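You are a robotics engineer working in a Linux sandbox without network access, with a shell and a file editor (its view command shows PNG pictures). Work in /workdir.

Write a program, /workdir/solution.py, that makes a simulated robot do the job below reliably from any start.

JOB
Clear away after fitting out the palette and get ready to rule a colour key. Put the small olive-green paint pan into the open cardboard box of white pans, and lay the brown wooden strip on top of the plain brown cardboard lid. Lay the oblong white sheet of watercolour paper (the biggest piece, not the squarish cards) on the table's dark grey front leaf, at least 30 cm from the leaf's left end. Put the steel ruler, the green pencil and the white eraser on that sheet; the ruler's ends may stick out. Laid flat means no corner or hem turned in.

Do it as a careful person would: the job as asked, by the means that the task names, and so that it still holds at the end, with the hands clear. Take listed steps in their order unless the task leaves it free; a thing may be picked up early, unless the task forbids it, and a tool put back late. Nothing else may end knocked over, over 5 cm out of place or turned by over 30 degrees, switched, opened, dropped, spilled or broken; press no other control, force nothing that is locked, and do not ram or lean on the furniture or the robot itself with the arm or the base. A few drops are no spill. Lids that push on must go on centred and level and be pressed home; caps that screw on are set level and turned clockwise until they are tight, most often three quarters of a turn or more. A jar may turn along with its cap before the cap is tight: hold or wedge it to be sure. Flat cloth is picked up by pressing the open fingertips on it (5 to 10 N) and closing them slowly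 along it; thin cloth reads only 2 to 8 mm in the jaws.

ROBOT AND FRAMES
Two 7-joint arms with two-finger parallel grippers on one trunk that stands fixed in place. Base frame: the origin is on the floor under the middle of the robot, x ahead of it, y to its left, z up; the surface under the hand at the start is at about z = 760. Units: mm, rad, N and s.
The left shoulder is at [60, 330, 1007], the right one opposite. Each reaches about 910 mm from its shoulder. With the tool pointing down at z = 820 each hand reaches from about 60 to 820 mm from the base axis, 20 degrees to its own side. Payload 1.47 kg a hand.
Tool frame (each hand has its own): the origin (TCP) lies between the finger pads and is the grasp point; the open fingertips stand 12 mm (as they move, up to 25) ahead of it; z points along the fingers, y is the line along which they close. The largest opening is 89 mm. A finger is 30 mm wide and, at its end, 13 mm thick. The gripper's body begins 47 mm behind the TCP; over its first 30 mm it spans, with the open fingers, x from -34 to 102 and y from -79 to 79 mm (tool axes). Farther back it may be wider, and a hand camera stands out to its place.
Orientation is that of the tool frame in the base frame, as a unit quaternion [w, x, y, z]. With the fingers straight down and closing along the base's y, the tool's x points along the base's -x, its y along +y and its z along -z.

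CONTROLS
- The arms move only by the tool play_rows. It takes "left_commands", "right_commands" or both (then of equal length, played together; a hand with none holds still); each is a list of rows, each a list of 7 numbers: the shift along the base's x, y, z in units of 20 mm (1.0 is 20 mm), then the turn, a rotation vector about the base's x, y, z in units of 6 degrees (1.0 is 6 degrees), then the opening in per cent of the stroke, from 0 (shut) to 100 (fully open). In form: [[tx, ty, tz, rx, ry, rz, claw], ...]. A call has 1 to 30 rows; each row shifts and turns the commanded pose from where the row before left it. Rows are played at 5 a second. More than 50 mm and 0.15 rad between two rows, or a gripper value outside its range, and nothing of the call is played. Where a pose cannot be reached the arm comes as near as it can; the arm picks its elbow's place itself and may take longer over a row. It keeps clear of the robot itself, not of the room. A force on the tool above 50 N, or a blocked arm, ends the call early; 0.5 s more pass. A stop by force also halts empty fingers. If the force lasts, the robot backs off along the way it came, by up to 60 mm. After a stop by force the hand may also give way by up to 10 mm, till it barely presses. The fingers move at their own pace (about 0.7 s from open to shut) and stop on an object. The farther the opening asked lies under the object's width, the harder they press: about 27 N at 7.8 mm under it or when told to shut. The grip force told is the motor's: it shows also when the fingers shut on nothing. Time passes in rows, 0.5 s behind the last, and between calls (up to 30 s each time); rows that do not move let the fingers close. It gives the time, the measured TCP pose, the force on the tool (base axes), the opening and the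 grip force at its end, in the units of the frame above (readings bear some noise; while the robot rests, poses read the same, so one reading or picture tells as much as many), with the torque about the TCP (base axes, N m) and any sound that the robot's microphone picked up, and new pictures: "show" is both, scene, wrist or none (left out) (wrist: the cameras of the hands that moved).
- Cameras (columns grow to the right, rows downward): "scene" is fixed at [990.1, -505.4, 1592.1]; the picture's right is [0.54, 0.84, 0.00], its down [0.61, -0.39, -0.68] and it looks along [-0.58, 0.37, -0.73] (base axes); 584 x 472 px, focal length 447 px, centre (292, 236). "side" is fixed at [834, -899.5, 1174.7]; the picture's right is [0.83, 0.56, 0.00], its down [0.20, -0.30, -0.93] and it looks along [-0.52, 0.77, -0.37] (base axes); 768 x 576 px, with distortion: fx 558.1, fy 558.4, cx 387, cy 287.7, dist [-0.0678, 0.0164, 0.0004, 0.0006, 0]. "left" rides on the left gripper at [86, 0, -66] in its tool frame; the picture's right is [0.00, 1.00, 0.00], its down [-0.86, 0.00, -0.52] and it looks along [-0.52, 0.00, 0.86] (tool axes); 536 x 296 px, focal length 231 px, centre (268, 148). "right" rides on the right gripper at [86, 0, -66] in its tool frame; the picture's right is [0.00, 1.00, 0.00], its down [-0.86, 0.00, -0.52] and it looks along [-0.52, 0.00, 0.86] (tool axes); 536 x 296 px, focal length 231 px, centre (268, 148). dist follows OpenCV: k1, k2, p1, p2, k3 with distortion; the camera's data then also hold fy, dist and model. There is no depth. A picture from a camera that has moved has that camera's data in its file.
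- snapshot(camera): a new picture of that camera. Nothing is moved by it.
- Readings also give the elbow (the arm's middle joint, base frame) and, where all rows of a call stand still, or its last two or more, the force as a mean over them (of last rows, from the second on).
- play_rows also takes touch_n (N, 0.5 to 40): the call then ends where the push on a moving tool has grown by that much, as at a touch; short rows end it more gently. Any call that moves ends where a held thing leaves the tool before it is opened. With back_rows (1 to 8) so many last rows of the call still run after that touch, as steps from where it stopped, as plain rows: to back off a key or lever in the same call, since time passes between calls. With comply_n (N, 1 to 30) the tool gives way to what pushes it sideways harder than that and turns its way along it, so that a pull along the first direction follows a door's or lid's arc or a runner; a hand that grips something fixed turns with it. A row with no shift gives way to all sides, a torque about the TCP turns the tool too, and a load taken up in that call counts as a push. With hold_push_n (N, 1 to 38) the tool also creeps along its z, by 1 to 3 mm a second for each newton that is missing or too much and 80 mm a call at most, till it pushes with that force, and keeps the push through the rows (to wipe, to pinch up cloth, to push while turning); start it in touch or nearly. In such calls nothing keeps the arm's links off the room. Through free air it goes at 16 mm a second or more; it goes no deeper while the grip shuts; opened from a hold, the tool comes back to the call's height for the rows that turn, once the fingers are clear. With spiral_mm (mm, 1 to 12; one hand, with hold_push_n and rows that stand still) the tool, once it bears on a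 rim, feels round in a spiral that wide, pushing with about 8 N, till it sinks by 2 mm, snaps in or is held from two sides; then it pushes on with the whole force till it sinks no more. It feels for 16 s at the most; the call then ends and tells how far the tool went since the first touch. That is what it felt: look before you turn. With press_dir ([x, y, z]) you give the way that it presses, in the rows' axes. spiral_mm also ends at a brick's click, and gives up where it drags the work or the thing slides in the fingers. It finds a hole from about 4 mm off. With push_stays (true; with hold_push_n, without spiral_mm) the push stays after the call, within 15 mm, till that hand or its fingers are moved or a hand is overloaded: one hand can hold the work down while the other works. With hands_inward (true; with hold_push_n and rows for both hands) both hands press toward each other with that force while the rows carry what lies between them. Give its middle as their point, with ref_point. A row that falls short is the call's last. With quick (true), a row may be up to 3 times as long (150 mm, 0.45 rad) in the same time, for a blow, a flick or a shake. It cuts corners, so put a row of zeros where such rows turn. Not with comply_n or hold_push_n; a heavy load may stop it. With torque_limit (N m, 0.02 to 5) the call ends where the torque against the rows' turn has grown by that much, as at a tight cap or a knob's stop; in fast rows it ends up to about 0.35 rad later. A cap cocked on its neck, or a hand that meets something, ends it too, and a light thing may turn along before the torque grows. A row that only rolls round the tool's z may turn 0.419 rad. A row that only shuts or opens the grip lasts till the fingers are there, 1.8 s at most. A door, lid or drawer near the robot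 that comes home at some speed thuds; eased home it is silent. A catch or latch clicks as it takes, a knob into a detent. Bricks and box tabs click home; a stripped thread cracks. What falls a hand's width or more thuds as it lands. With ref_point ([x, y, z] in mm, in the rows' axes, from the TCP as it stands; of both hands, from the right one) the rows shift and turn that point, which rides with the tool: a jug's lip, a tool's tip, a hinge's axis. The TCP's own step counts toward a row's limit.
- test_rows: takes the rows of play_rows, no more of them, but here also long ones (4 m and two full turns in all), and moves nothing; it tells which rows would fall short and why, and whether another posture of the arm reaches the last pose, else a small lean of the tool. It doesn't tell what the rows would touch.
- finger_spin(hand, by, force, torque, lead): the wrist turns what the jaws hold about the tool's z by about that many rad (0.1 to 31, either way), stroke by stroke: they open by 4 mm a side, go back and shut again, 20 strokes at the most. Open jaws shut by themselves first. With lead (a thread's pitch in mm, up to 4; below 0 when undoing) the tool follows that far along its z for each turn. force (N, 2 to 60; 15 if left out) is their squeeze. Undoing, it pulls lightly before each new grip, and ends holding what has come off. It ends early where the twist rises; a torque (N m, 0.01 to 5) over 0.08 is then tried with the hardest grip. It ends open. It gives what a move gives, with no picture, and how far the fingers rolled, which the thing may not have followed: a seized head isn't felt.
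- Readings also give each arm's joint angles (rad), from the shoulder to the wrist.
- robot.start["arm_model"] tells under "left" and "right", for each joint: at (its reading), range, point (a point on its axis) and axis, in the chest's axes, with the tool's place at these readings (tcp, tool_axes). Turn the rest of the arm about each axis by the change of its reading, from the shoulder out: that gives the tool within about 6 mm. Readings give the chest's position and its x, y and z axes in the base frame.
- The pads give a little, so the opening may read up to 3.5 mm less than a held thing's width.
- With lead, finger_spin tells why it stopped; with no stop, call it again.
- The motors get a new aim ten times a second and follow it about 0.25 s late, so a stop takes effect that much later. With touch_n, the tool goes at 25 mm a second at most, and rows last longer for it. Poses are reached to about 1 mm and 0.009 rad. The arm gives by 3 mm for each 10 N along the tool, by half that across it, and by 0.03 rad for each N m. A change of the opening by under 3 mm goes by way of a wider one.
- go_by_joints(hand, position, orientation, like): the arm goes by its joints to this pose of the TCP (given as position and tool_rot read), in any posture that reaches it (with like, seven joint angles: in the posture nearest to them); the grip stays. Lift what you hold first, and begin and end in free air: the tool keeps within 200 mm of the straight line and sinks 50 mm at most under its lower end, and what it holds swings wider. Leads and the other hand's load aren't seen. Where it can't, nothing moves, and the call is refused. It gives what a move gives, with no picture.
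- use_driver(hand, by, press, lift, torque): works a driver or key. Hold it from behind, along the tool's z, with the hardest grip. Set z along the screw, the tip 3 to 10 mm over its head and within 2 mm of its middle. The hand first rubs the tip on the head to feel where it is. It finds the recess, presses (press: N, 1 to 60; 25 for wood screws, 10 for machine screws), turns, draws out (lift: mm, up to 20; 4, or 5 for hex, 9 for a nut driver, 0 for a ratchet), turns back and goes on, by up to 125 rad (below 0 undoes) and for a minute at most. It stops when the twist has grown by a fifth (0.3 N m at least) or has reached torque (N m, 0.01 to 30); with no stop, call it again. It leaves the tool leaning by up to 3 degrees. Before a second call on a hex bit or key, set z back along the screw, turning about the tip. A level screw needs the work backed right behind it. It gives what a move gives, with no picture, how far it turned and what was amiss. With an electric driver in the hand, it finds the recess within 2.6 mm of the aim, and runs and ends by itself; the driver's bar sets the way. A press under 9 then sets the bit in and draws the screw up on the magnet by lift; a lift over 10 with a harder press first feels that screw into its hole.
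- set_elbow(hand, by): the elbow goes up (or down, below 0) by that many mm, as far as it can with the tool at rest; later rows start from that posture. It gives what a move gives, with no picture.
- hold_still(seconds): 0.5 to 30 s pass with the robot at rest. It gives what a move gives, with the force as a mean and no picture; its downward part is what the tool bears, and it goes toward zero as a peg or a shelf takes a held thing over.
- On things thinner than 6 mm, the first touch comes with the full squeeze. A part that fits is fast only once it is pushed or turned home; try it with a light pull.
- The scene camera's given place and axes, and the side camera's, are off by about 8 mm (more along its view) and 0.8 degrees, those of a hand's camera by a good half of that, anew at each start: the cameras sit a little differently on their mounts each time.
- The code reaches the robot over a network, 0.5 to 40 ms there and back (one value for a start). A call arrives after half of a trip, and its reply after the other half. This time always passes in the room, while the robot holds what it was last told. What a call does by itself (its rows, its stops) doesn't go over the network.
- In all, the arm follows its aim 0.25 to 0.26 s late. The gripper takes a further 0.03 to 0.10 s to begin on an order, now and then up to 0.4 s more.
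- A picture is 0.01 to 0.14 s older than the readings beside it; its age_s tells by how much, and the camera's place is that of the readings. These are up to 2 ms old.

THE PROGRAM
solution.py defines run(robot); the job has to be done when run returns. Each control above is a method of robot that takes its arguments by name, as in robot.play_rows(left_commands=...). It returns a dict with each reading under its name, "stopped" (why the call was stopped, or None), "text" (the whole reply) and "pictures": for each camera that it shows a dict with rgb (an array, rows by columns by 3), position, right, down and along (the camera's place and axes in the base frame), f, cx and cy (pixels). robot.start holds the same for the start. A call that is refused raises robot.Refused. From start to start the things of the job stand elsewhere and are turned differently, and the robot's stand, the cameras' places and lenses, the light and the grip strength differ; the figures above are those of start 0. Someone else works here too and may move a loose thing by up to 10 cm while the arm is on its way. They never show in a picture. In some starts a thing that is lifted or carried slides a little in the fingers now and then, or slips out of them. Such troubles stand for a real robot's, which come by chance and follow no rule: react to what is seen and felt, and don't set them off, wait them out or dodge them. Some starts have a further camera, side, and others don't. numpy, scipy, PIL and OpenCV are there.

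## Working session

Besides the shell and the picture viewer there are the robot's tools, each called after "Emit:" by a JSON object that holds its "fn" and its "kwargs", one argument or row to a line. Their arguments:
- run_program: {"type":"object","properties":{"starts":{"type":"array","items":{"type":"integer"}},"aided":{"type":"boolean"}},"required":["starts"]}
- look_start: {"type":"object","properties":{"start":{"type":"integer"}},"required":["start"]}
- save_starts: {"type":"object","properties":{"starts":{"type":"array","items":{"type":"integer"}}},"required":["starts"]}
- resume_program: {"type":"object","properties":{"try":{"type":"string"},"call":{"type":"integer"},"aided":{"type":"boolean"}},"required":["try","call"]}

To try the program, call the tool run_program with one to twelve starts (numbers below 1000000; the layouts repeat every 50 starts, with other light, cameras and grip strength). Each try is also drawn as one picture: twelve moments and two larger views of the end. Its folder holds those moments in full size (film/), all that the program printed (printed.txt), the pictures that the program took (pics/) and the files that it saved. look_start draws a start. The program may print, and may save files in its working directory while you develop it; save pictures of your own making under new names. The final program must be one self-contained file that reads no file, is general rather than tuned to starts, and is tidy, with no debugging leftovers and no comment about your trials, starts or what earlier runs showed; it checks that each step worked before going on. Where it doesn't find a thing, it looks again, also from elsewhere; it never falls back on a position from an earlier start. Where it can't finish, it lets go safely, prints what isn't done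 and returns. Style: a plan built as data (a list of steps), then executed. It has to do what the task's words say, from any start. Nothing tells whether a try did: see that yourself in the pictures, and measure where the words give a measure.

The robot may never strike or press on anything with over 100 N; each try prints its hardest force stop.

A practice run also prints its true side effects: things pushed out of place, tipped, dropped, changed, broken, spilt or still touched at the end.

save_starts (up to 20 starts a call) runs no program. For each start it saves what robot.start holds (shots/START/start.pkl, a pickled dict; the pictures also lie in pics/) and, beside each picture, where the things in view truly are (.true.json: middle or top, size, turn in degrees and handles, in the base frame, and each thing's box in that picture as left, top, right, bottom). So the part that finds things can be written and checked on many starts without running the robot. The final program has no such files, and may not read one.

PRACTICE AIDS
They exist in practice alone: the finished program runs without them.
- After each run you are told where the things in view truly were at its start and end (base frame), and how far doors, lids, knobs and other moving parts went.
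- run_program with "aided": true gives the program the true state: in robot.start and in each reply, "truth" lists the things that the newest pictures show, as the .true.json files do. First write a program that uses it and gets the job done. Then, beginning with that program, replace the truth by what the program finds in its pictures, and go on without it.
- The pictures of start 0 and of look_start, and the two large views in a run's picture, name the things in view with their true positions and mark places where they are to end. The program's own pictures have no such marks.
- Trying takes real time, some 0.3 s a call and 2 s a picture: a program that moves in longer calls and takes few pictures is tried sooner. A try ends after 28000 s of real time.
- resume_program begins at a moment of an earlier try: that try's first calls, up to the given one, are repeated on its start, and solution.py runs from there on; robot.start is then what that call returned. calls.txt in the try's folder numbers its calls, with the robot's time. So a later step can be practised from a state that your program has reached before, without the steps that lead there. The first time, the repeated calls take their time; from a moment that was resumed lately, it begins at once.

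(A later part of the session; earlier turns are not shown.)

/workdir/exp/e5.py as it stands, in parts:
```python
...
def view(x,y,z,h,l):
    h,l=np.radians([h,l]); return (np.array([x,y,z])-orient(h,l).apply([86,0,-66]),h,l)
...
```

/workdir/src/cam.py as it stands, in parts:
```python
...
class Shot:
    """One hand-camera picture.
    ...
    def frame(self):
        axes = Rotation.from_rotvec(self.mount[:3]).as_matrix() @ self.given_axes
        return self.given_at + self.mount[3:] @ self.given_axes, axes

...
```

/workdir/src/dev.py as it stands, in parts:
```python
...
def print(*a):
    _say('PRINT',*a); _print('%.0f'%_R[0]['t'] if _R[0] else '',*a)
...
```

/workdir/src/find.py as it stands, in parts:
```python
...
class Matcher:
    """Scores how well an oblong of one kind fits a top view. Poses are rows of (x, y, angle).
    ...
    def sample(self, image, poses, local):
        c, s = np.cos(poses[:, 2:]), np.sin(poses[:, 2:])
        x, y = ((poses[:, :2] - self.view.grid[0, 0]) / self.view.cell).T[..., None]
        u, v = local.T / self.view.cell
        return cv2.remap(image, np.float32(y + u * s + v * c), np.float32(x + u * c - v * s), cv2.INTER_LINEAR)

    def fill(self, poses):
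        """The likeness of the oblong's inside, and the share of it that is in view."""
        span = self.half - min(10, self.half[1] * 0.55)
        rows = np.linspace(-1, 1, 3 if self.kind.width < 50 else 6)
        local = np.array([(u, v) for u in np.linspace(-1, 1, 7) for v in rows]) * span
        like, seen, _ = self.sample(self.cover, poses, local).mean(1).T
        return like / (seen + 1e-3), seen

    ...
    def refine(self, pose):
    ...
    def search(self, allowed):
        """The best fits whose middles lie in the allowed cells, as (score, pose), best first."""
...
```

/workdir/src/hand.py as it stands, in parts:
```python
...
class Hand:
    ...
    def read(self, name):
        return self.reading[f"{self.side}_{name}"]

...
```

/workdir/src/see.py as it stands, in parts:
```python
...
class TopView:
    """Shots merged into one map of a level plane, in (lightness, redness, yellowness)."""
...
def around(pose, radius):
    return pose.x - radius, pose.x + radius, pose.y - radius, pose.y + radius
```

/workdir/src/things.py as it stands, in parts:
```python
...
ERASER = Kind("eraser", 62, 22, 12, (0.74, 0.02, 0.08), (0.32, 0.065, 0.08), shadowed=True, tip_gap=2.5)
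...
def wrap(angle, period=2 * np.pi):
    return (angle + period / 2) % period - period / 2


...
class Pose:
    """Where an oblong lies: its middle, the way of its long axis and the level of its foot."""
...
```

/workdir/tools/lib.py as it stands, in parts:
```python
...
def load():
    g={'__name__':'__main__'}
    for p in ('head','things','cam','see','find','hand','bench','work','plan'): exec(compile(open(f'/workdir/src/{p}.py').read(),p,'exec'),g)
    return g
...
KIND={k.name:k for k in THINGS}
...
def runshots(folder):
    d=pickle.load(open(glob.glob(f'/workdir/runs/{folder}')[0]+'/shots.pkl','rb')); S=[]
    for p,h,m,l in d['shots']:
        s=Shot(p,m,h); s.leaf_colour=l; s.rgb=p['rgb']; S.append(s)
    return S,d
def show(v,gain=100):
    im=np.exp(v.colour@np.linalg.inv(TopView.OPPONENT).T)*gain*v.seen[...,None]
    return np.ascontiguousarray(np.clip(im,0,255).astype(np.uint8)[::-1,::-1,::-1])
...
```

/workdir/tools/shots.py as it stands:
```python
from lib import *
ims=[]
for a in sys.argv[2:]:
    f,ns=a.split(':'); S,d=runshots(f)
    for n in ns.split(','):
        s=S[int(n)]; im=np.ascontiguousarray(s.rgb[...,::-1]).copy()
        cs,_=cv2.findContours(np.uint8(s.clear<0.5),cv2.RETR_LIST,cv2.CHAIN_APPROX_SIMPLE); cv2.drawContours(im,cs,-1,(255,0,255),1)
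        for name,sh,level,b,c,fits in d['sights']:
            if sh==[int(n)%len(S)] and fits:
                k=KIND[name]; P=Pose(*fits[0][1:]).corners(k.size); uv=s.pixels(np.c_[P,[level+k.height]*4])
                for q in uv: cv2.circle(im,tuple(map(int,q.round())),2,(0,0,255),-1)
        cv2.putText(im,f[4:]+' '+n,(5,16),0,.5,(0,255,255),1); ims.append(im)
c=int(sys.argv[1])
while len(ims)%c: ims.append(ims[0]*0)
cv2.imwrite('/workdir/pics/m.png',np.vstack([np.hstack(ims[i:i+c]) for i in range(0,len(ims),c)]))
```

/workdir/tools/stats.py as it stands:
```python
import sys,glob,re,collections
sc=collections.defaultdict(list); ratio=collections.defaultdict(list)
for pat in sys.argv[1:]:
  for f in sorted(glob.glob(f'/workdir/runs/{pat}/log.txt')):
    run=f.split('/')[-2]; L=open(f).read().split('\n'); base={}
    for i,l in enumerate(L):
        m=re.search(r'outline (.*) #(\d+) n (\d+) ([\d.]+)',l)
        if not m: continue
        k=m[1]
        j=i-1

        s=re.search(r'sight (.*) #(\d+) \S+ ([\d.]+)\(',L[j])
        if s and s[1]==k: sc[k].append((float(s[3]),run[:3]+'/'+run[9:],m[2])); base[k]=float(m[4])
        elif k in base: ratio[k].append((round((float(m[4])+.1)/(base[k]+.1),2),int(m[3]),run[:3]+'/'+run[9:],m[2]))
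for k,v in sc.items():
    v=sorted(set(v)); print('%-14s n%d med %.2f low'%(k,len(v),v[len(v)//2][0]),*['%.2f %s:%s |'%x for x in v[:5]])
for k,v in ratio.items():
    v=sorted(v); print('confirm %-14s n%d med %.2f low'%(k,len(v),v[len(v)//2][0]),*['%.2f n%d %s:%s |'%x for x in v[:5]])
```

```bash
cd /workdir/tools && python3 stats.py '017_*' | cut -c1-150; cd ..; for f in runs/017_*; do echo ${f#*_} $(grep transfer $f/log.txt | awk '{print $3}'); done
```

```text
box of pans    n44 med 0.52 low 0.46 017/72:68 | 0.48 017/66:62 | 0.48 017/74:17 | 0.48 017/74:55 | 0.49 017/72:17 |
olive pan      n34 med 0.60 low 0.42 017/68:17 | 0.43 017/70:11 | 0.44 017/65:11 | 0.49 017/68:93 | 0.49 017/71:17 |
cardboard lid  n36 med 0.69 low 0.54 017/66:63 | 0.61 017/69:117 | 0.61 017/69:22 | 0.62 017/66:23 | 0.62 017/69:143 |
wooden strip   n36 med 0.78 low 0.69 017/69:121 | 0.70 017/69:147 | 0.70 017/69:96 | 0.74 017/70:19 | 0.74 017/70:23 |
sheet          n147 med 0.64 low 0.39 017/69:130 | 0.40 017/69:100 | 0.41 017/69:155 | 0.41 017/69:74 | 0.42 017/69:104 |
ruler          n126 med 0.66 low 0.36 017/69:107 | 0.38 017/69:133 | 0.39 017/69:154 | 0.40 017/69:124 | 0.40 017/69:150 |
pencil         n107 med 0.78 low 0.46 017/71:29 | 0.55 017/65:25 | 0.59 017/65:30 | 0.60 017/66:26 | 0.62 017/71:34 |
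eraser         n66 med 0.63 low 0.33 017/69:135 | 0.35 017/69:89 | 0.37 017/69:110 | 0.37 017/69:114 | 0.37 017/69:122 |
confirm olive pan      n10 med 0.82 low 0.70 n54 017/71:15 | 0.70 n64 017/66:16 | 0.75 n64 017/73:15 | 0.79 n64 017/72:15 | 0.80 n64 017/69:15 |
confirm box of pans    n10 med 0.98 low 0.71 n38 017/71:16 | 0.72 n34 017/69:16 | 0.79 n39 017/72:16 | 0.94 n48 017/73:16 | 0.98 n42 017/68:16 |
confirm wooden strip   n12 med 0.99 low 0.93 n62 017/66:21 | 0.94 n58 017/69:20 | 0.96 n46 017/68:20 | 0.98 n64 017/74:20 | 0.99 n57 017/71:20 |
confirm cardboard lid  n10 med 1.00 low 0.93 n43 017/67:21 | 0.98 n37 017/71:25 | 0.98 n41 017/70:25 | 0.99 n41 017/73:21 | 1.00 n30 017/68:21 |
confirm ruler          n26 med 0.94 low 0.42 n22 017/67:35 | 0.80 n22 017/72:36 | 0.87 n22 017/72:33 | 0.89 n21 017/73:40 | 0.90 n22 017/68:55 |
confirm pencil         n20 med 1.00 low 0.90 n54 017/73:32 | 0.92 n55 017/69:29 | 0.95 n64 017/67:29 | 0.97 n61 017/70:39 | 0.98 n55 017/74:41 |
confirm sheet          n41 med 0.99 low 0.86 n33 017/68:82 | 0.88 n32 017/65:45 | 0.91 n28 017/69:36 | 0.93 n33 017/68:90 | 0.95 n46 017/69:32 |
confirm eraser         n24 med 0.97 low 0.89 n64 017/73:34 | 0.92 n64 017/68:81 | 0.92 n64 017/74:49 | 0.95 n59 017/69:106 | 0.95 n62 017/69:141 |
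start65 olive wooden ruler pencil ruler pencil eraser
start66 olive wooden ruler eraser ruler ruler pencil eraser
start67 olive wooden ruler pencil ruler ruler pencil eraser
start68 olive wooden ruler ruler ruler pencil ruler pencil eraser pencil
start69 olive wooden ruler pencil ruler pencil eraser eraser eraser eraser eraser eraser eraser eraser eraser eraser eraser
start70 olive wooden wooden ruler ruler pencil ruler pencil eraser
start71 olive wooden wooden ruler pencil eraser ruler ruler pencil eraser
start72 olive wooden pencil ruler ruler pencil pencil eraser
start73 olive wooden ruler pencil eraser ruler pencil eraser
start74 olive wooden ruler eraser ruler pencil eraser
```

```bash
cd /workdir && grep -E "sight eraser|PRINT|transfer eraser" runs/017_start69/log.txt | sed -n '3,30p' | cut -c1-120; grep -E "sight (pencil|sheet)|transfer" runs/017_start68/log.txt | awk '$1>400' | cut -c1-110 | head -20
```

```text
 272.9 sight eraser #48 0.4s 0.63(397.8 19.2 142.7° z760) 0.30(485.1 155.0 80.6° z760)
 272.9 transfer eraser left open 36 off 0 [397.8 19.2 784.5 h-37 l0] [405.0 228.2 785.0 h-94 l0] (405.0 228.2 86.4° z760
 301.1 sight eraser #53 0.5s 0.19(487.6 161.8 98.9° z760) 0.18(447.2 218.4 30.0° z760)
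 303.8 sight eraser #54 0.6s 0.19(413.1 285.6 124.1° z760) 0.19(398.4 226.7 69.4° z760)
 306.6 sight eraser #55 0.6s 0.28(403.8 228.8 86.2° z760) 0.28(403.6 228.8 86.3° z760)
 309.8 sight eraser #56 1.0s 0.22(599.4 510.1 80.7° z760) 0.22(597.8 495.3 115.8° z760)
 314.0 sight eraser #57 0.5s 0.21(629.2 475.0 -2.2° z760) 0.21(629.2 475.0 -2.3° z760)
 316.2 sight eraser #58 0.8s 0.22(597.9 508.7 76.4° z760) 0.22(629.3 476.0 178.3° z760)
 319.0 sight eraser #59 0.5s 0.24(596.6 508.6 80.2° z760) 0.20(599.8 533.3 111.4° z760)
 321.1 sight eraser #60 0.9s 0.23(596.9 508.2 78.9° z760) 0.23(597.0 508.4 79.0° z760)
 321.1 sight eraser #68 4.8s 0.31(890.9 -285.9 179.5° z760) 0.30(930.2 -86.0 0.1° z760)
 344.0 sight eraser #69 0.9s 0.30(972.7 -261.1 61.9° z760) 0.30(917.3 -278.4 45.9° z760)
 347.0 sight eraser #70 0.9s 0.30(957.5 -165.6 115.9° z760) 0.30(945.8 -158.5 97.6° z760)
 350.7 sight eraser #71 0.8s 0.28(653.3 -376.6 124.9° z782) 0.27(683.3 -319.9 28.0° z782)
 352.7 sight eraser #72 0.8s 0.28(664.1 -391.2 28.7° z782) 0.27(626.0 -296.4 90.7° z782)
 352.7 PRINT eraser on the sheet: the eraser is not to be seen
 365.6 sight eraser #75 0.6s 0.24(451.8 292.0 131.8° z760) 0.22(444.1 205.7 140.8° z760)
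 368.2 sight eraser #76 0.7s 0.28(404.2 228.1 87.6° z760) 0.23(453.3 290.2 133.8° z760)
 371.3 sight eraser #77 0.8s 0.21(599.6 509.5 80.4° z760) 0.20(596.9 495.7 116.7° z760)
 375.1 sight eraser #78 0.5s 0.24(598.1 508.7 76.0° z760) 0.19(601.4 534.8 113.6° z760)
 377.2 sight eraser #79 0.6s 0.22(596.6 507.9 78.1° z760) 0.19(597.5 491.0 119.3° z760)
 377.2 sight eraser #87 3.1s 0.33(942.3 -160.9 90.0° z760) 0.32(892.1 -286.0 179.9° z760)
 397.4 sight eraser #88 0.7s 0.37(1023.6 -269.5 137.0° z760) 0.36(1016.9 -245.7 58.6° z760)
 400.3 sight eraser #89 0.6s 0.35(899.1 -285.7 176.9° z760) 0.34(952.1 -178.1 112.5° z760)
 400.3 transfer eraser right open 36 off 17 [882.1 -284.8 788.4 h-3 l40] [403.1 212.3 788.9 h86 l40] (404.3 229.3 86.1° 
 413.1 PRINT eraser on the sheet: the fingers missed the eraser
 438.6 sight eraser #97 0.5s 0.39(900.7 -289.0 165.9° z760) 0.39(900.9 -289.1 -14.1° z760)
 456.3 sight eraser #101 0.6s 0.38(900.0 -287.6 160.3° z760) 0.32(949.9 -171.1 83.7° z760)
sight sheet #9 4.8s 0.80(795.5 198.8 91.9° z760) 0.31(804.9 610.5 92.2° z760)
sight pencil #9 2.3s 0.69(547.8 373.8 296.6° z760) 0.69(547.9 373.9 296.6° z760)
 400.1 sight pencil #78 0.2s 0.79(533.0 253.6 277.1° z760) 0.30(532.9 253.5 276.8° z760)
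 401.7 sight sheet #79 0.5s 0.66(495.2 251.3 97.1° z760) 0.65(495.4 251.1 97.0° z760)
 404.5 transfer eraser left open 36 off 0 [410.1 118.4 784.5 h-130 l0] [457.5 246.6 785.0 h-83 l0] (457.5 246.
 429.3 sight pencil #84 0.2s 0.79(533.2 253.6 277.1° z760) 0.29(533.2 253.5 277.3° z760)
 430.9 sight sheet #85 0.4s 0.64(494.8 251.3 97.2° z760) 0.64(494.9 251.2 97.1° z760)
 438.0 sight sheet #88 0.4s 0.64(495.2 251.3 97.2° z760) 0.64(495.1 251.2 97.3° z760)
 438.0 sight pencil #88 0.2s 0.80(533.3 253.4 277.1° z760) 0.28(532.9 253.5 276.9° z760)
 438.0 transfer pencil left open 15 off -0 [533.3 253.4 785.5 h-83 l0] [532.9 256.1 786.0 h-83 l0] (532.9 256.
 465.8 sight sheet #92 0.4s 0.65(495.4 249.5 97.0° z760) 0.64(495.2 249.7 96.9° z760)
 465.8 sight pencil #92 0.2s 0.79(533.3 256.1 277.1° z760) 0.27(533.7 249.2 98.1° z760)
 485.4 sight sheet #97 0.5s 0.63(495.6 249.8 96.9° z760) 0.63(495.4 250.1 96.9° z760)
 489.7 sight pencil #99 0.3s 0.76(533.3 256.1 277.1° z760) 0.76(533.4 256.1 277.1° z760)
 516.9 sight sheet #103 0.4s 0.64(495.8 249.6 96.9° z760) 0.63(495.2 251.2 97.3° z760)
 516.9 sight sheet #103 0.4s 0.64(495.7 249.4 96.9° z760) 0.64(495.3 250.8 96.3° z760)
 521.6 sight sheet #105 0.4s 0.63(495.1 251.2 96.9° z760) 0.62(495.2 251.0 96.9° z760)
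 521.6 sight pencil #105 0.2s 0.82(533.1 255.9 277.1° z760) 0.29(533.7 249.1 97.9° z760)
 526.0 sight pencil #107 0.2s 0.80(533.6 256.2 276.8° z760) 0.28(533.6 256.3 277.7° z760)
 527.6 sight sheet #108 0.4s 0.63(495.3 250.0 96.9° z760) 0.63(495.3 250.0 96.9° z760)
```

```bash
cd /workdir/tools; python3 shots.py 3 017_start69:52,53,55,75,76,89 017_start68:84,88,92
```

```text
(no output)
```

View /workdir/pics/m.png

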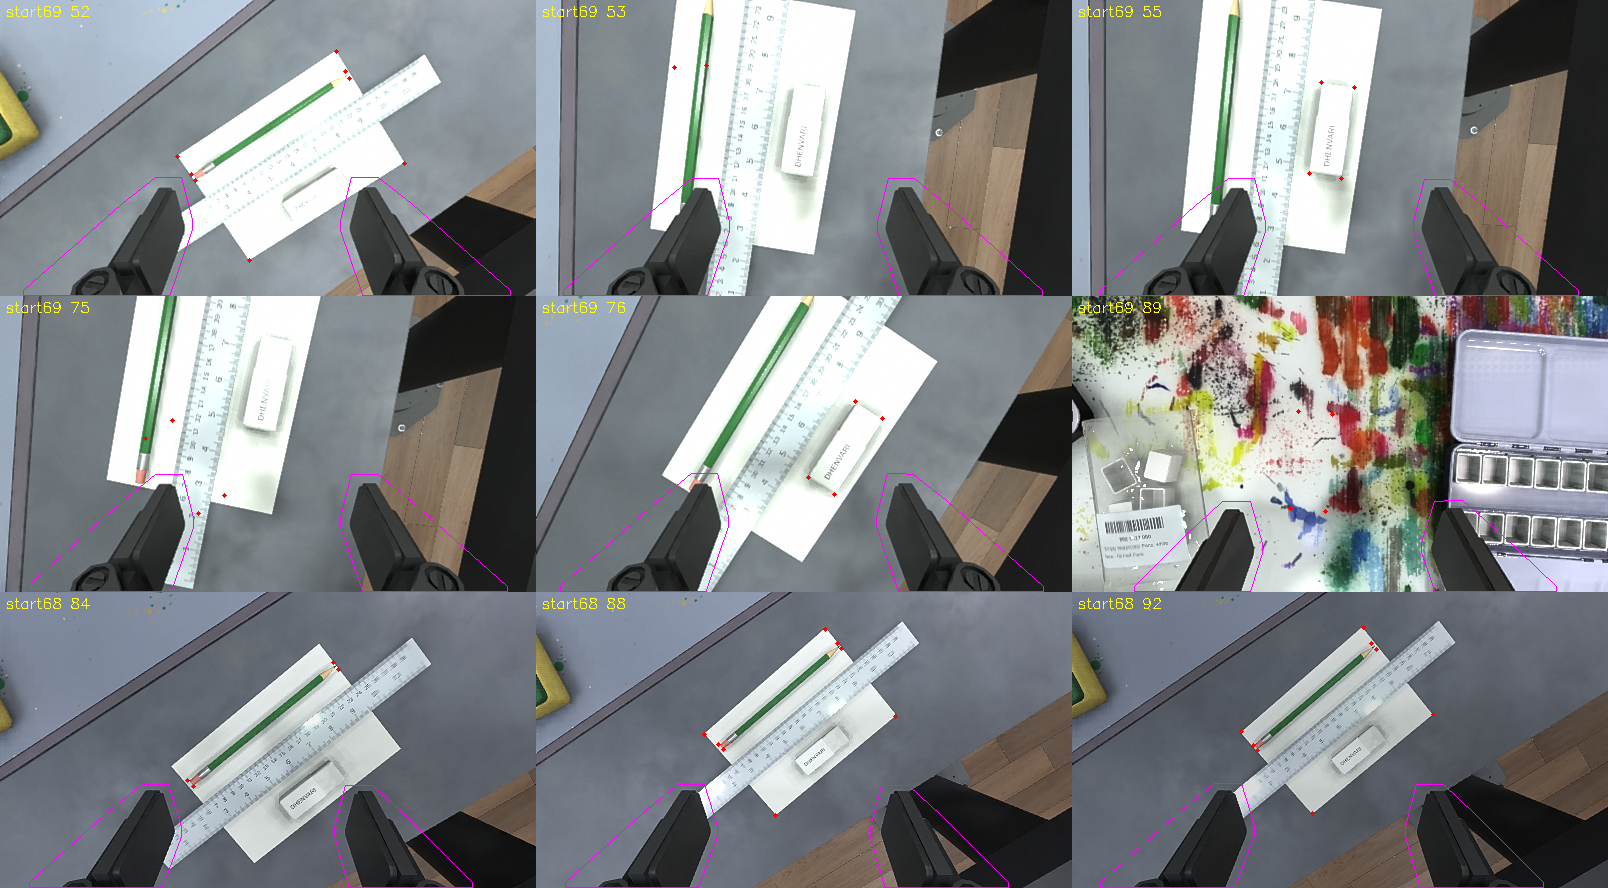

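```bash
cd /workdir; ls runs/017_start69 | head; cat runs/017_start69/printed.txt | head -5; nproc; cat tools/t_er.py | head -30
```

```text
calls.txt
film
film.png
log.txt
pics
printed.txt
shots.pkl
solution.py
353 eraser on the sheet: the eraser is not to be seen
413 eraser on the sheet: the fingers missed the eraser
469 eraser on the sheet: the fingers missed the eraser
498 eraser on the sheet: the fingers missed the eraser
528 eraser on the sheet: the fingers missed the eraser
2
from lib import *
for f,T,first in(('011_start3',Pose(472,224,np.radians(87)),80),('011_start0',Pose(426,197,np.pi/2),62)):
    S,d=runshots(f); O=[(KIND[n],Pose(*[x for x in d["sights"] if x[0]==n and x[5]][-1][5][0][1:])) for n in("sheet","ruler","pencil")]
    for n in range(first,len(S)):
        s=S[n]; c=s.frame()[0]
        if np.hypot(*(c[:2]-T.xy))>70 or c[2]<900: continue
        v=TopView([s],772,around(T,150),1.0); F=Matcher(v,ERASER,O).search(v.seen)
        good=[(round(sc,2),T.axes@(p[:2]-T.xy),round(np.degrees(wrap(p[2]-T.angle,np.pi)))) for sc,p in F if np.hypot(*(p[:2]-T.xy))<8 and abs(wrap(p[2]-T.angle,np.pi))<.2]
        bad=[(round(sc,2),p) for sc,p in F if not(np.hypot(*(p[:2]-T.xy))<8 and abs(wrap(p[2]-T.angle,np.pi))<.2)]
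        print(f,n,(c-[*T.xy,772]).round(),*good[:1],'|',*bad[:1])
```

```bash
cd /workdir/tools; cat > mk_er.py <<'E'
from lib import *
import re
T={'013':{0:(352,173,-90),3:(486,231,-83),4:(431,199,89),5:(474,226,89),2:(483,225,90)},
'014':{12:(486,225,-87),51:(428,201,91),56:(537,185,-80),57:(414,200,89),58:(481,183,-84),59:(408,225,90),60:(481,202,90),61:(456,249,96),63:(454,247,90),64:(349,252,89)},
'017':{65:(450,150,-91),66:(450,200,91),67:(357,273,-91),68:(458,247,-83),69:(404,228,-94),70:(429,200,89),71:(484,146,-95),72:(420,174,97),73:(431,198,90),74:(403,202,-91)}}
out=[]
for r,D in T.items():
  for st,t in D.items():
    f=f'{r}_start{st}'; S,d=runshots(f); t=Pose(t[0],t[1],np.radians(t[2])); L=open(f'/workdir/runs/{f}/log.txt').read()
    ms=[m for m in re.finditer('transfer eraser left',L)]; after=int(re.search(r'sight .*#(\d+)',L[ms[-1].end():])[1])
    def others(n): return [(k,[tuple(x[5][0][1:]) for x in d['sights'] if x[0]==k and x[5] and x[1][-1]<=n and x[5][0][0]>.3][-1]) for k in('sheet','ruler','pencil')]
    pos=[n for n in range(after,len(S)) if np.hypot(*(S[n].frame()[0][:2]-t.xy))<40 and 890<S[n].frame()[0][2]<990]
    for n in pos[:6 if st==69 else 2]: out.append((f,n,'pos',(t.x,t.y,t.angle),others(n),d['shots'][n]))
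    first=[m for m in ms if abs(float(re.search(r'\] \((\S+) (\S+)',L[m.end():])[2])-t.y)<40][0]
    before=[x[1][0] for x in d['sights'] if x[0]=='pencil' and len(x[1])==1 and x[1][0]<int(re.search(r'#(\d+)',L[first.end():])[1])][-1]
    out.append((f,before,'bare',(t.x,t.y,t.angle),others(before),d['shots'][before]))
    for n in ([69,70,71,88,89,97,101,57,59] if st==69 else [10] if st%3==0 else []): out.append((f,n,'mat',(*S[n].frame()[0][:2],0),[],d['shots'][n]))
    x=[x for x in d['sights'] if x[0]=='eraser' and len(x[1])==1][0]; out.append((f,x[1][0],'leaf',x[5][0][1:],[],d['shots'][x[1][0]]))
pickle.dump(out,open('/workdir/er.pkl','wb')); print(len(out))
E
python3 mk_er.py; cat > t_er.py <<'E'
from lib import *
R={}
tiles=[]
for f,n,tag,t,O,(p,h,m,l) in pickle.load(open('/workdir/er.pkl','rb')):
    s=Shot(p,m,h); s.leaf_colour=l; T=Pose(*t)
    v=TopView([s],772,around(T,150),1.0); M=Matcher(v,ERASER,[(KIND[k],Pose(*q)) for k,q in O]); F=M.search(v.seen)
    seed=M.refine(np.array(t)+[1.5,-1.5,0.02])
    ok=lambda p:tag in('pos','leaf') and np.hypot(*(p[:2]-T.xy))<8 and abs(wrap(p[2]-T.angle,np.pi))<.2
    near=lambda p:tag in('pos','leaf') and np.hypot(*(p[:2]-T.xy))<20 and abs(wrap(p[2]-T.angle,np.pi))<.5
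    R.setdefault(tag+' search',[]).append((max([sc for sc,p in F if ok(p)],default=0),f[4:],n))
    R.setdefault(tag+' false',[]).append((max([sc for sc,p in F if not near(p)],default=0),f[4:],n))
    R.setdefault(tag+' seed',[]).append((seed[0] if ok(seed[1]) or tag=='bare' else 0,f[4:],n))
    if tag=='pos':
        R.setdefault('pos err',[]).append((np.hypot(*(seed[1][:2]-T.xy)),f[4:],n))
        if 'pic' in sys.argv: im=show(TopView([s],772,around(T,45),0.75),110); cv2.putText(im,'%s %.2f'%(f[9:],seed[0]),(2,10),0,.35,(0,0,255),1); tiles.append(im[:120,:120])
for k,v in sorted(R.items()):
    if k in('mat search','mat seed','bare search','leaf seed'): continue
    v.sort(reverse='false' in k or k in('bare seed','pos err')); print('%-12s n%d med %.2f |'%(k,len(v),v[len(v)//2][0]),*['%.2f %s:%d'%x for x in v[:5]])
if tiles:
    while len(tiles)%12: tiles.append(tiles[0]*0)
    cv2.imwrite('/workdir/pics/m.png',np.vstack([np.hstack(tiles[i:i+12]) for i in range(0,len(tiles),12)]))
E
time python3 t_er.py pic
```

```text
120
bare false   n25 med 0.28 | 0.87 start61:42 0.85 start64:43 0.60 start68:78 0.35 start2:46 0.34 start51:43
bare seed    n25 med 0.14 | 0.20 start66:53 0.18 start72:55 0.18 start74:46 0.18 start70:55 0.17 start68:78
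leaf false   n25 med 0.16 | 0.42 start61:27 0.31 start67:26 0.29 start57:27 0.28 start51:27 0.27 start66:27
leaf search  n25 med 0.85 | 0.00 start68:26 0.29 start58:27 0.63 start69:26 0.79 start66:27 0.81 start61:27
mat false    n18 med 0.38 | 0.62 start72:10 0.56 start3:10 0.55 start57:10 0.51 start51:10 0.51 start0:10
pos err      n52 med 1.12 | 2.72 start69:75 2.38 start63:90 2.25 start68:101 2.11 start67:65 2.10 start63:94
pos false    n52 med 0.31 | 0.43 start0:58 0.41 start2:59 0.40 start2:51 0.40 start72:76 0.39 start71:66
pos search   n52 med 0.55 | 0.00 start12:65 0.00 start2:51 0.00 start69:53 0.00 start69:55 0.00 start69:75
pos seed     n52 med 0.55 | 0.00 start69:75 0.17 start69:53 0.22 start12:65 0.26 start69:55 0.29 start69:76
real	0m49.114s
user	0m49.190s
sys	0m4.265s
```

View /workdir/pics/m.png

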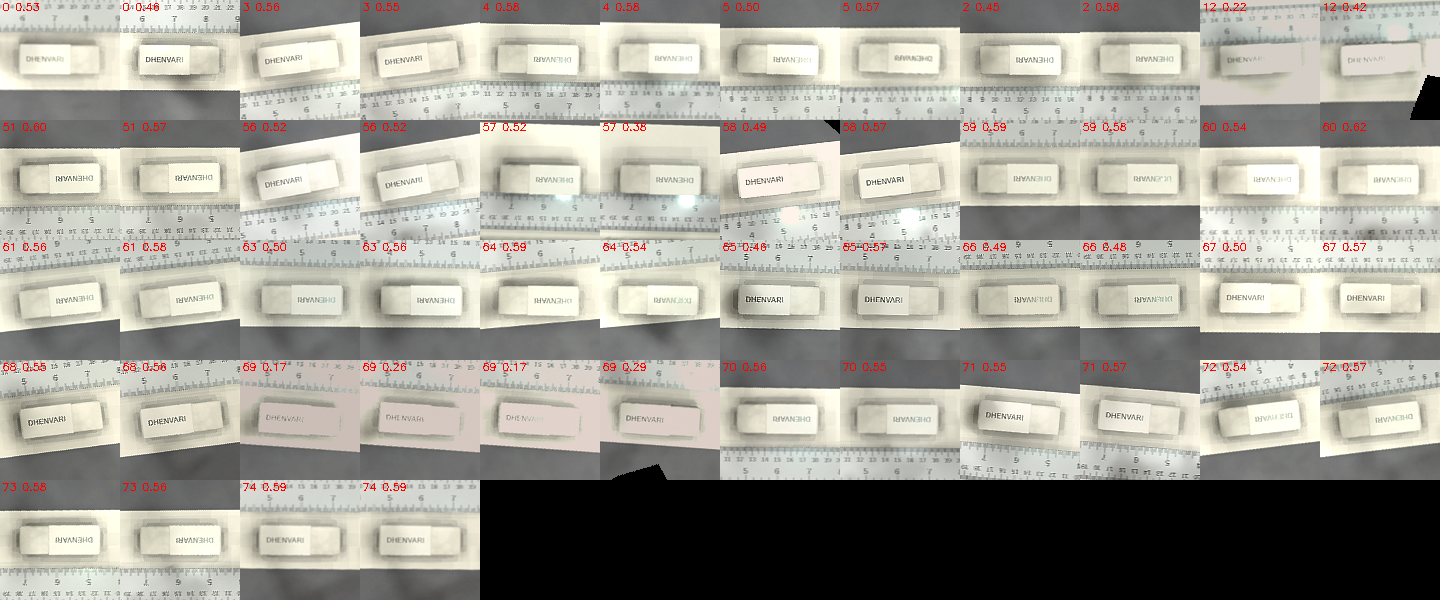

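```bash
cd /workdir/tools; cat > t_er2.py <<'E'
from lib import *
data=[]
for f,n,tag,t,O,(p,h,m,l) in pickle.load(open('/workdir/er.pkl','rb')):
    if tag not in('pos','bare'): continue
    s=Shot(p,m,h); s.leaf_colour=l; T=Pose(*t)
    v=TopView([s],772,around(T,70),1.0); data.append((f[4:],n,tag,T,v,[(KIND[k],Pose(*q)) for k,q in O]))
class M2(Matcher):
    def edges(self, poses, reach, count):
        along = np.linspace(-0.85, 0.85, count)
        normals = np.repeat([(1, 0), (-1, 0), (0, 1), (0, -1)], count, axis=0)
        points = (normals + np.tile(along, 4)[:, None] * (normals == 0)) * self.half
        inner, outer = points - normals * np.minimum(reach, self.half * 0.6), points + normals * reach
        inside, outside = (self.sample(self.layers, poses, p) for p in (inner, outer))
        within, without = (self.sample(self.cover, poses, p) for p in (inner, outer))
        b=self.sample(self.view.burnt,poses,inner)
        step = np.maximum(inside[..., 0] - outside[..., 0], 0)*(1+BOOST*b)+LIFT*b*(1-self.sample(self.view.burnt,poses,outer))
        edge = step / (step + K) * (0.3 + 0.7 * inside[..., 3])
        edge *= 1 - 0.6 * np.minimum(abs(within[..., 2] - without[..., 2]), 1)
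        return np.where(within[..., 1] * without[..., 1] > 0.99, edge, np.nan)
    def score(self, poses, reach, count):
        like, seen = self.fill(poses)
        sides = np.nan_to_num(self.edges(poses, reach, count), nan=0.2).reshape(-1, 4, count).mean(2)
        return like*(1 / (1 / (sides + EPS)).mean(1)-EPS+0.02) * np.minimum(1, seen / 0.7)
for BOOST,LIFT,K,EPS in((0,0,.15,.02),(3,0,.15,.02),(6,0,.15,.02),(3,0,.15,.1),(6,0,.15,.1),(6,0,.15,.3),(3,.1,.15,.1)):
    R={'pos':[],'bare':[],'bare near':[]}
    for f,n,tag,T,v,O in data:
        M=M2(v,ERASER,O); sc,p=M.refine(np.array([T.x+1.5,T.y-1.5,T.angle+.02])); near=np.hypot(*(p[:2]-T.xy))<5 and abs(p[2]-T.angle)<.15
        if tag=='pos': R[tag].append((sc*near,f,n))
        else: R[tag].append((-sc,f,n)); R['bare near'].append((-sc*near,f,n))
    print(BOOST,LIFT,K,EPS,*[k+' '+' '.join('%.2f'%abs(x[0]) for x in sorted(v)[:5])+' |' for k,v in R.items()])
S,d=runshots('017_start69'); print([int(np.exp(s.leaf_colour[1])) for s in S[40:60]])
E
python3 t_er2.py
```

```text
0 0 0.15 0.02 pos 0.00 0.17 0.22 0.26 0.29 | bare 0.20 0.18 0.18 0.18 0.17 | bare near 0.12 0.11 0.00 0.00 0.00 |
3 0 0.15 0.02 pos 0.00 0.28 0.38 0.40 0.44 | bare 0.26 0.24 0.23 0.20 0.20 | bare near 0.20 0.11 0.00 0.00 0.00 |
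6 0 0.15 0.02 pos 0.27 0.36 0.38 0.40 0.45 | bare 0.29 0.28 0.27 0.27 0.22 | bare near 0.11 0.00 0.00 0.00 0.00 |
3 0 0.15 0.1 pos 0.00 0.32 0.40 0.42 0.45 | bare 0.25 0.24 0.21 0.21 0.20 | bare near 0.21 0.14 0.00 0.00 0.00 |
6 0 0.15 0.1 pos 0.00 0.39 0.40 0.42 0.45 | bare 0.29 0.29 0.29 0.23 0.21 | bare near 0.14 0.00 0.00 0.00 0.00 |
6 0 0.15 0.3 pos 0.36 0.43 0.43 0.45 0.45 | bare 0.33 0.30 0.29 0.22 0.21 | bare near 0.17 0.00 0.00 0.00 0.00 |
3 0.1 0.15 0.1 pos 0.00 0.33 0.40 0.43 0.45 | bare 0.27 0.23 0.22 0.21 0.21 | bare near 0.23 0.14 0.00 0.00 0.00 |
[157, 157, 128, 166, 145, 172, 150, 143, 160, 161, 172, 157, 157, 150, 143, 143, 164, 165, 170, 155]
```

```bash
cd /workdir; ls; wc -l src/*
```

```text
er.pkl
exp
mounts.pkl
pics
runs
shots
solution.py
src
start0
tools
  193 src/bench.py
  106 src/cam.py
   46 src/dev.py
  143 src/find.py
  180 src/hand.py
   24 src/head.py
  186 src/plan.py
   45 src/see.py
  100 src/things.py
  160 src/work.py
 1183 total
```

```bash
cd /workdir; cat src/head.py src/things.py src/cam.py src/see.py
```

```text
"""Clears away after fitting out the palette and sets up a sheet for ruling a colour key.

The hand cameras survey the table; each thing is then looked at from straight above before it is
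handled, and each step of PLAN is checked by eye before the next. Units: mm, rad, N; base frame.
"""
import itertools
from collections import Counter
from dataclasses import dataclass, replace

import cv2
import numpy as np
from scipy.optimize import least_squares
from scipy.spatial.transform import Rotation

TABLE_Z = 760.0
TABLE_BOUNDS = (230, 960, -820, 900)     # x and y range in which the table is looked for


class Trouble(Exception):
    """A step did not go as meant; it can be tried again."""


class Slipped(Trouble):
    """What a hand held is no longer in its fingers."""
# ------------------------------------------------------------------ things and places

@dataclass(frozen=True)
class Kind:
    """What a thing is like. Colours are (lightness, redness, yellowness) over the leaf's."""
    name: str
    length: float
    width: float
    height: float
    colour: tuple
    spread: tuple
    filling: tuple = None     # colour and spread of its inside, if it is hollow
    bands: tuple = None       # (place along it, step in redness) where its colour changes
    shadowed: bool = False    # always lighter than what is next to it, if only by its shadow
    tip_gap: float = 2.0      # how far the fingertips are raised from a touch before they grip it
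    least_lean: float = 0.0   # a very thin thing is gripped with the corners of leaning fingers
    give: float = 6.0         # how far under its top a load may feel for it (below 0: it bears no push)

    @property
    def size(self):
        return np.array([self.length, self.width])

    @property
    def white(self):
        return self.colour[0] > 0.5

    @property
    def look_from(self):
        """The least distance from which a hand camera sees all of it between the fingers."""
        return max(150.0, (np.linalg.norm(self.size) / 2 + 10) / 0.46)

    @property
    def slant(self):
        """How far off the vertical it can be looked at before its sides blur its outline."""
        return 0.12 if self.height > 15 else 0.22


LEAF = Kind("front leaf", 1500, 256, 0, (0.0, 0.0, 0.0), (0.25, 0.04, 0.04))
PAN = Kind("olive pan", 30, 19, 10, (-0.1, -0.04, 0.3), (0.55, 0.08, 0.12),
           filling=((0.05, -0.05, 0.26), (0.6, 0.085, 0.15)))
BOX = Kind("box of pans", 112, 98, 34, (-0.55, 0.14, 0.31), (0.7, 0.11, 0.17),
           filling=((0.1, 0.0, 0.06), (0.7, 0.07, 0.1)), give=22.0)
STRIP = Kind("wooden strip", 108, 15, 10, (-0.05, 0.22, 0.58), (0.45, 0.08, 0.12))
LID = Kind("cardboard lid", 118, 104, 20, (0.08, 0.13, 0.31), (0.38, 0.06, 0.08))
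SHEET = Kind("sheet", 180, 125, 0.5, (0.75, 0.02, 0.085), (0.32, 0.055, 0.065), give=-2.2)
RULER = Kind("ruler", 315, 30, 2, (0.6, -0.01, 0.025), (0.28, 0.05, 0.055), tip_gap=-0.5, least_lean=0.26)
PENCIL = Kind("pencil", 173, 7.5, 5, (-0.2, -0.48, 0.24), (0.7, 0.26, 0.18), tip_gap=-0.5,
              bands=((-86.7, 1.0), (-76.2, -1.0), (-63.0, -1.0), (70.3, 1.5)))
ERASER = Kind("eraser", 62, 22, 12, (0.74, 0.02, 0.08), (0.32, 0.065, 0.08), shadowed=True, tip_gap=2.5)
GRIPPABLE = (RULER, PENCIL, STRIP, ERASER, PAN)
THINGS = (BOX, LID, SHEET, *GRIPPABLE)


def direction(angle):
    return np.array([np.cos(angle), np.sin(angle)])


def wrap(angle, period=2 * np.pi):
    return (angle + period / 2) % period - period / 2


@dataclass(frozen=True)
class Pose:
    """Where an oblong lies: its middle, the way of its long axis and the level of its foot."""
    x: float
    y: float
    angle: float
    z: float = TABLE_Z

    @property
    def xy(self):
        return np.array([self.x, self.y])

    @property
    def axes(self):
        return np.array([direction(self.angle), direction(self.angle + np.pi / 2)])

    def to_world(self, local):
        return self.xy + np.asarray(local) @ self.axes

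    def offset(self, along=0.0, across=0.0, turn=0.0, up=0.0):
        return Pose(*self.to_world([along, across]), self.angle + turn, self.z + up)

    def corners(self, size):
        return self.to_world(np.array([(1, 1), (-1, 1), (-1, -1), (1, -1)]) * size / 2)

    def points(self, size, spacing=8):
        """Points all over an oblong of that size."""
        ticks = [np.linspace(-side / 2, side / 2, int(side / spacing) + 2) for side in size]
        return self.to_world(np.dstack(np.meshgrid(*ticks)).reshape(-1, 2))

    def swept(self, size, target, turn):
        """Points all over the ground that an oblong covers on its way to the target."""
        return np.concatenate([Pose(*(self.xy + part * (target.xy - self.xy)), self.angle + part * turn).points(size)
                               for part in np.linspace(0, 1, 12)])

    def gap(self, size, points):
        """How far each point lies outside an oblong of that size (below 0: inside it)."""
        beyond = abs((np.asarray(points) - self.xy) @ self.axes.T) - np.asarray(size) / 2
        return np.linalg.norm(np.maximum(beyond, 0), axis=-1) + np.minimum(beyond.max(-1), 0)
# ------------------------------------------------------------------ pictures

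class Shot:
    """One hand-camera picture.

    `mount` is the camera's correction: a turn and a shift. `hidden` lists the corner points of
    whatever stands in the way of the view: the fingers and their load.
    """

    def __init__(self, picture, mount, hidden):
        self.mount = mount
        self.given_at = np.array(picture["position"], float)
        self.given_axes = np.array([picture[k] for k in ("right", "down", "along")], float)
        self.f, self.centre = picture["f"], np.array([picture["cx"], picture["cy"]]) - 0.5
        self.log = np.log(np.asarray(picture["rgb"], np.float32) + 6)
        self.leaf_colour = None
        clear = np.ones(self.log.shape[:2], np.float32)
        for corners in hidden:
            cv2.fillConvexPoly(clear, cv2.convexHull(np.int32(self.pixels(corners).clip(-9999, 9999))), 0)
        self.clear = cv2.erode(clear, np.ones((11, 11)))

    def frame(self):
        axes = Rotation.from_rotvec(self.mount[:3]).as_matrix() @ self.given_axes
        return self.given_at + self.mount[3:] @ self.given_axes, axes

    def pixels(self, points):
        at, axes = self.frame()
        p = (points - at) @ axes.T
        return p[..., :2] / np.maximum(p[..., 2:], 1e-3) * self.f + self.centre

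    def rays(self, pixels):
        """The camera's place, and each pixel's sideways run per mm of descent."""
        at, axes = self.frame()
        d = np.c_[(pixels - self.centre) / self.f, np.ones(len(pixels))] @ axes
        return at, d[:, :2] / -d[:, 2:]

    def from_above(self, grid, z):
        """Log colours of the level plane at z, and how well each cell is seen (0: not)."""
        points = np.dstack([grid, np.full(grid.shape[:2], z)])
        uv = self.pixels(points).astype(np.float32)
        colour = cv2.remap(self.log, uv, None, cv2.INTER_CUBIC, borderMode=cv2.BORDER_REPLICATE)
        seen = cv2.remap(self.clear, uv, None, cv2.INTER_LINEAR) > 0.99
        offset = points - self.frame()[0]
        steep = -offset[..., 2] / np.linalg.norm(offset, axis=2)
        return colour, (seen * (steep > 0.55) * steep ** 3).astype(np.float32)


def make_grid(x0, x1, y0, y1, cell):
    return np.dstack(np.meshgrid(np.arange(x0, x1, cell), np.arange(y0, y1, cell), indexing="ij"))


def match_patches(a, b, grid, tops):
    """Pixels that show the same spots of the table in the shots a and b."""
    (grey_a, seen_a), (grey_b, seen_b) = tops
    half, reach, cell = 9, 12, grid[1, 0, 0] - grid[0, 0, 0]
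    room = cv2.erode((seen_a & seen_b).astype(np.uint8), np.ones((2 * half + 9,) * 2), borderValue=0)
    edge = half + reach
    room[:edge] = room[-edge:] = room[:, :edge] = room[:, -edge:] = 0
    corners = cv2.goodFeaturesToTrack(grey_a, 150, 0.002, 12, mask=room, blockSize=9) if room.any() else None
    pairs = []
    for j, i in [] if corners is None else corners.reshape(-1, 2).astype(int):
        fit = cv2.matchTemplate(grey_b[i - edge:i + edge + 1, j - edge:j + edge + 1],
                                grey_a[i - half:i + half + 1, j - half:j + half + 1], cv2.TM_CCOEFF_NORMED)
        m, n = np.unravel_index(fit.argmax(), fit.shape)
        if fit[m, n] < 0.88 or min(m, n) == 0 or max(m, n) == 2 * reach:
            continue
        dm, dn = np.gradient(fit[m - 1:m + 2, n - 1:n + 2].astype(float))
        mixed = np.gradient(dm, axis=1)[1, 1]
        bend = np.array([[dm[2, 1] - dm[0, 1], mixed], [mixed, dn[1, 2] - dn[1, 0]]])
        if np.linalg.eigvalsh(bend).max() < -0.008:
            shift = np.array([m, n]) - reach - np.linalg.solve(bend, [dm[1, 1], dn[1, 1]])
            pairs.append([[*grid[i, j], TABLE_Z], [*(grid[i, j] + shift * cell), TABLE_Z]])
    pairs = np.array(pairs).reshape(-1, 2, 3)
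    return a.pixels(pairs[:, 0]), b.pixels(pairs[:, 1])


def calibrate(shots, mounts):
    """Adjusts the cameras' mounts so that overlapping shots agree on the table top."""
    grid = make_grid(280, 1000, -720, 720, 1.5)
    tops = [(cv2.GaussianBlur(np.exp(c.mean(2) / 2), (0, 0), 0.8), w > 0)
            for c, w in (s.from_above(grid, TABLE_Z) for s in shots)]
    links = [(shots[i], shots[j], *match_patches(shots[i], shots[j], grid, (tops[i], tops[j])))
             for i, j in itertools.combinations(range(len(shots)), 2)]
    links = [link for link in links if len(link[2])]
    spread = np.tile([0.008] * 3 + [4.0] * 3, len(mounts))

    def misfit(x, tolerance):
        for mount, values in zip(mounts, (x * spread).reshape(-1, 6)):
            mount[:] = values
        errors = []
        for a, b, in_a, in_b in links:
            (at_a, run_a), (at_b, run_b) = a.rays(in_a), b.rays(in_b)
            gap = (at_a[:2] + run_a * (at_a[2] - TABLE_Z - 1)) - (at_b[:2] + run_b * (at_b[2] - TABLE_Z - 1))
            parallax = run_a - run_b
            size = np.linalg.norm(parallax, axis=1) + 1e-6
            along = (gap * parallax).sum(1) / size / np.hypot(1, 1.5 * size)
            across = (gap[:, 0] * parallax[:, 1] - gap[:, 1] * parallax[:, 0]) / size
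            e = np.c_[along, across] / tolerance
            r2 = (e ** 2).sum(1, keepdims=True) + 1e-9
            errors.append((e * np.sqrt(np.log1p(r2) / r2)).ravel())
        return np.concatenate(errors + [x])

    x = np.concatenate(mounts) / spread
    for tolerance in (4.0, 1.5, 0.7):
        x = least_squares(misfit, x, args=(tolerance,), max_nfev=25).x
    misfit(x, 1.0)
BURNT = np.log(256)      # above this log colour a pixel is too bright to show its hue


class ColourChart:
    """A coarse map of the table's colours, by which each shot's exposure and cast are told."""

    def __init__(self):
        self.grid = make_grid(280, 960, -720, 720, 5.0)
        self.colour = np.full((*self.grid.shape[:2], 3), np.nan)

    def balance(self, shot):
        """Gives the shot the colour that the leaf has in it, and notes what is new on the table."""
        colour, weight = shot.from_above(self.grid, TABLE_Z)
        usable = (weight > 0) & (colour.max(2) < BURNT)
        shared = usable & ~np.isnan(self.colour[..., 0])
        if shared.sum() > 50:
            shot.leaf_colour = np.median((colour - self.colour)[shared], 0)
        else:
            nearest = usable & (abs(self.grid[..., 0] - 440) < 60)
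            shot.leaf_colour = np.median(colour[nearest] if nearest.any() else shot.log.reshape(-1, 3), 0)
        colour = colour - shot.leaf_colour
        new = usable & ~(abs(colour - self.colour).max(2) < 0.35)
        self.colour[new] = colour[new]


class TopView:
    """Shots merged into one map of a level plane, in (lightness, redness, yellowness)."""

    OPPONENT = np.float32([[1 / 3, 1 / 3, 1 / 3], [1, -1, 0], [0.5, 0.5, -1]])

    def __init__(self, shots, z, bounds, cell):
        self.grid, self.cell = make_grid(*bounds, cell), cell
        total = np.zeros((*self.grid.shape[:2], 4), np.float32)
        weights = np.zeros(self.grid.shape[:2], np.float32)
        for shot in shots:
            colour, weight = shot.from_above(self.grid, z)
            total += np.dstack([colour - shot.leaf_colour, colour.max(2) > BURNT]) * weight[..., None] ** 2
            weights += weight ** 2
        self.seen = weights > 0
        mean = total / np.maximum(weights, 1e-9)[..., None]
        self.colour, self.burnt = mean[..., :3] @ self.OPPONENT.T, mean[..., 3]


def around(pose, radius):
    return pose.x - radius, pose.x + radius, pose.y - radius, pose.y + radius
```

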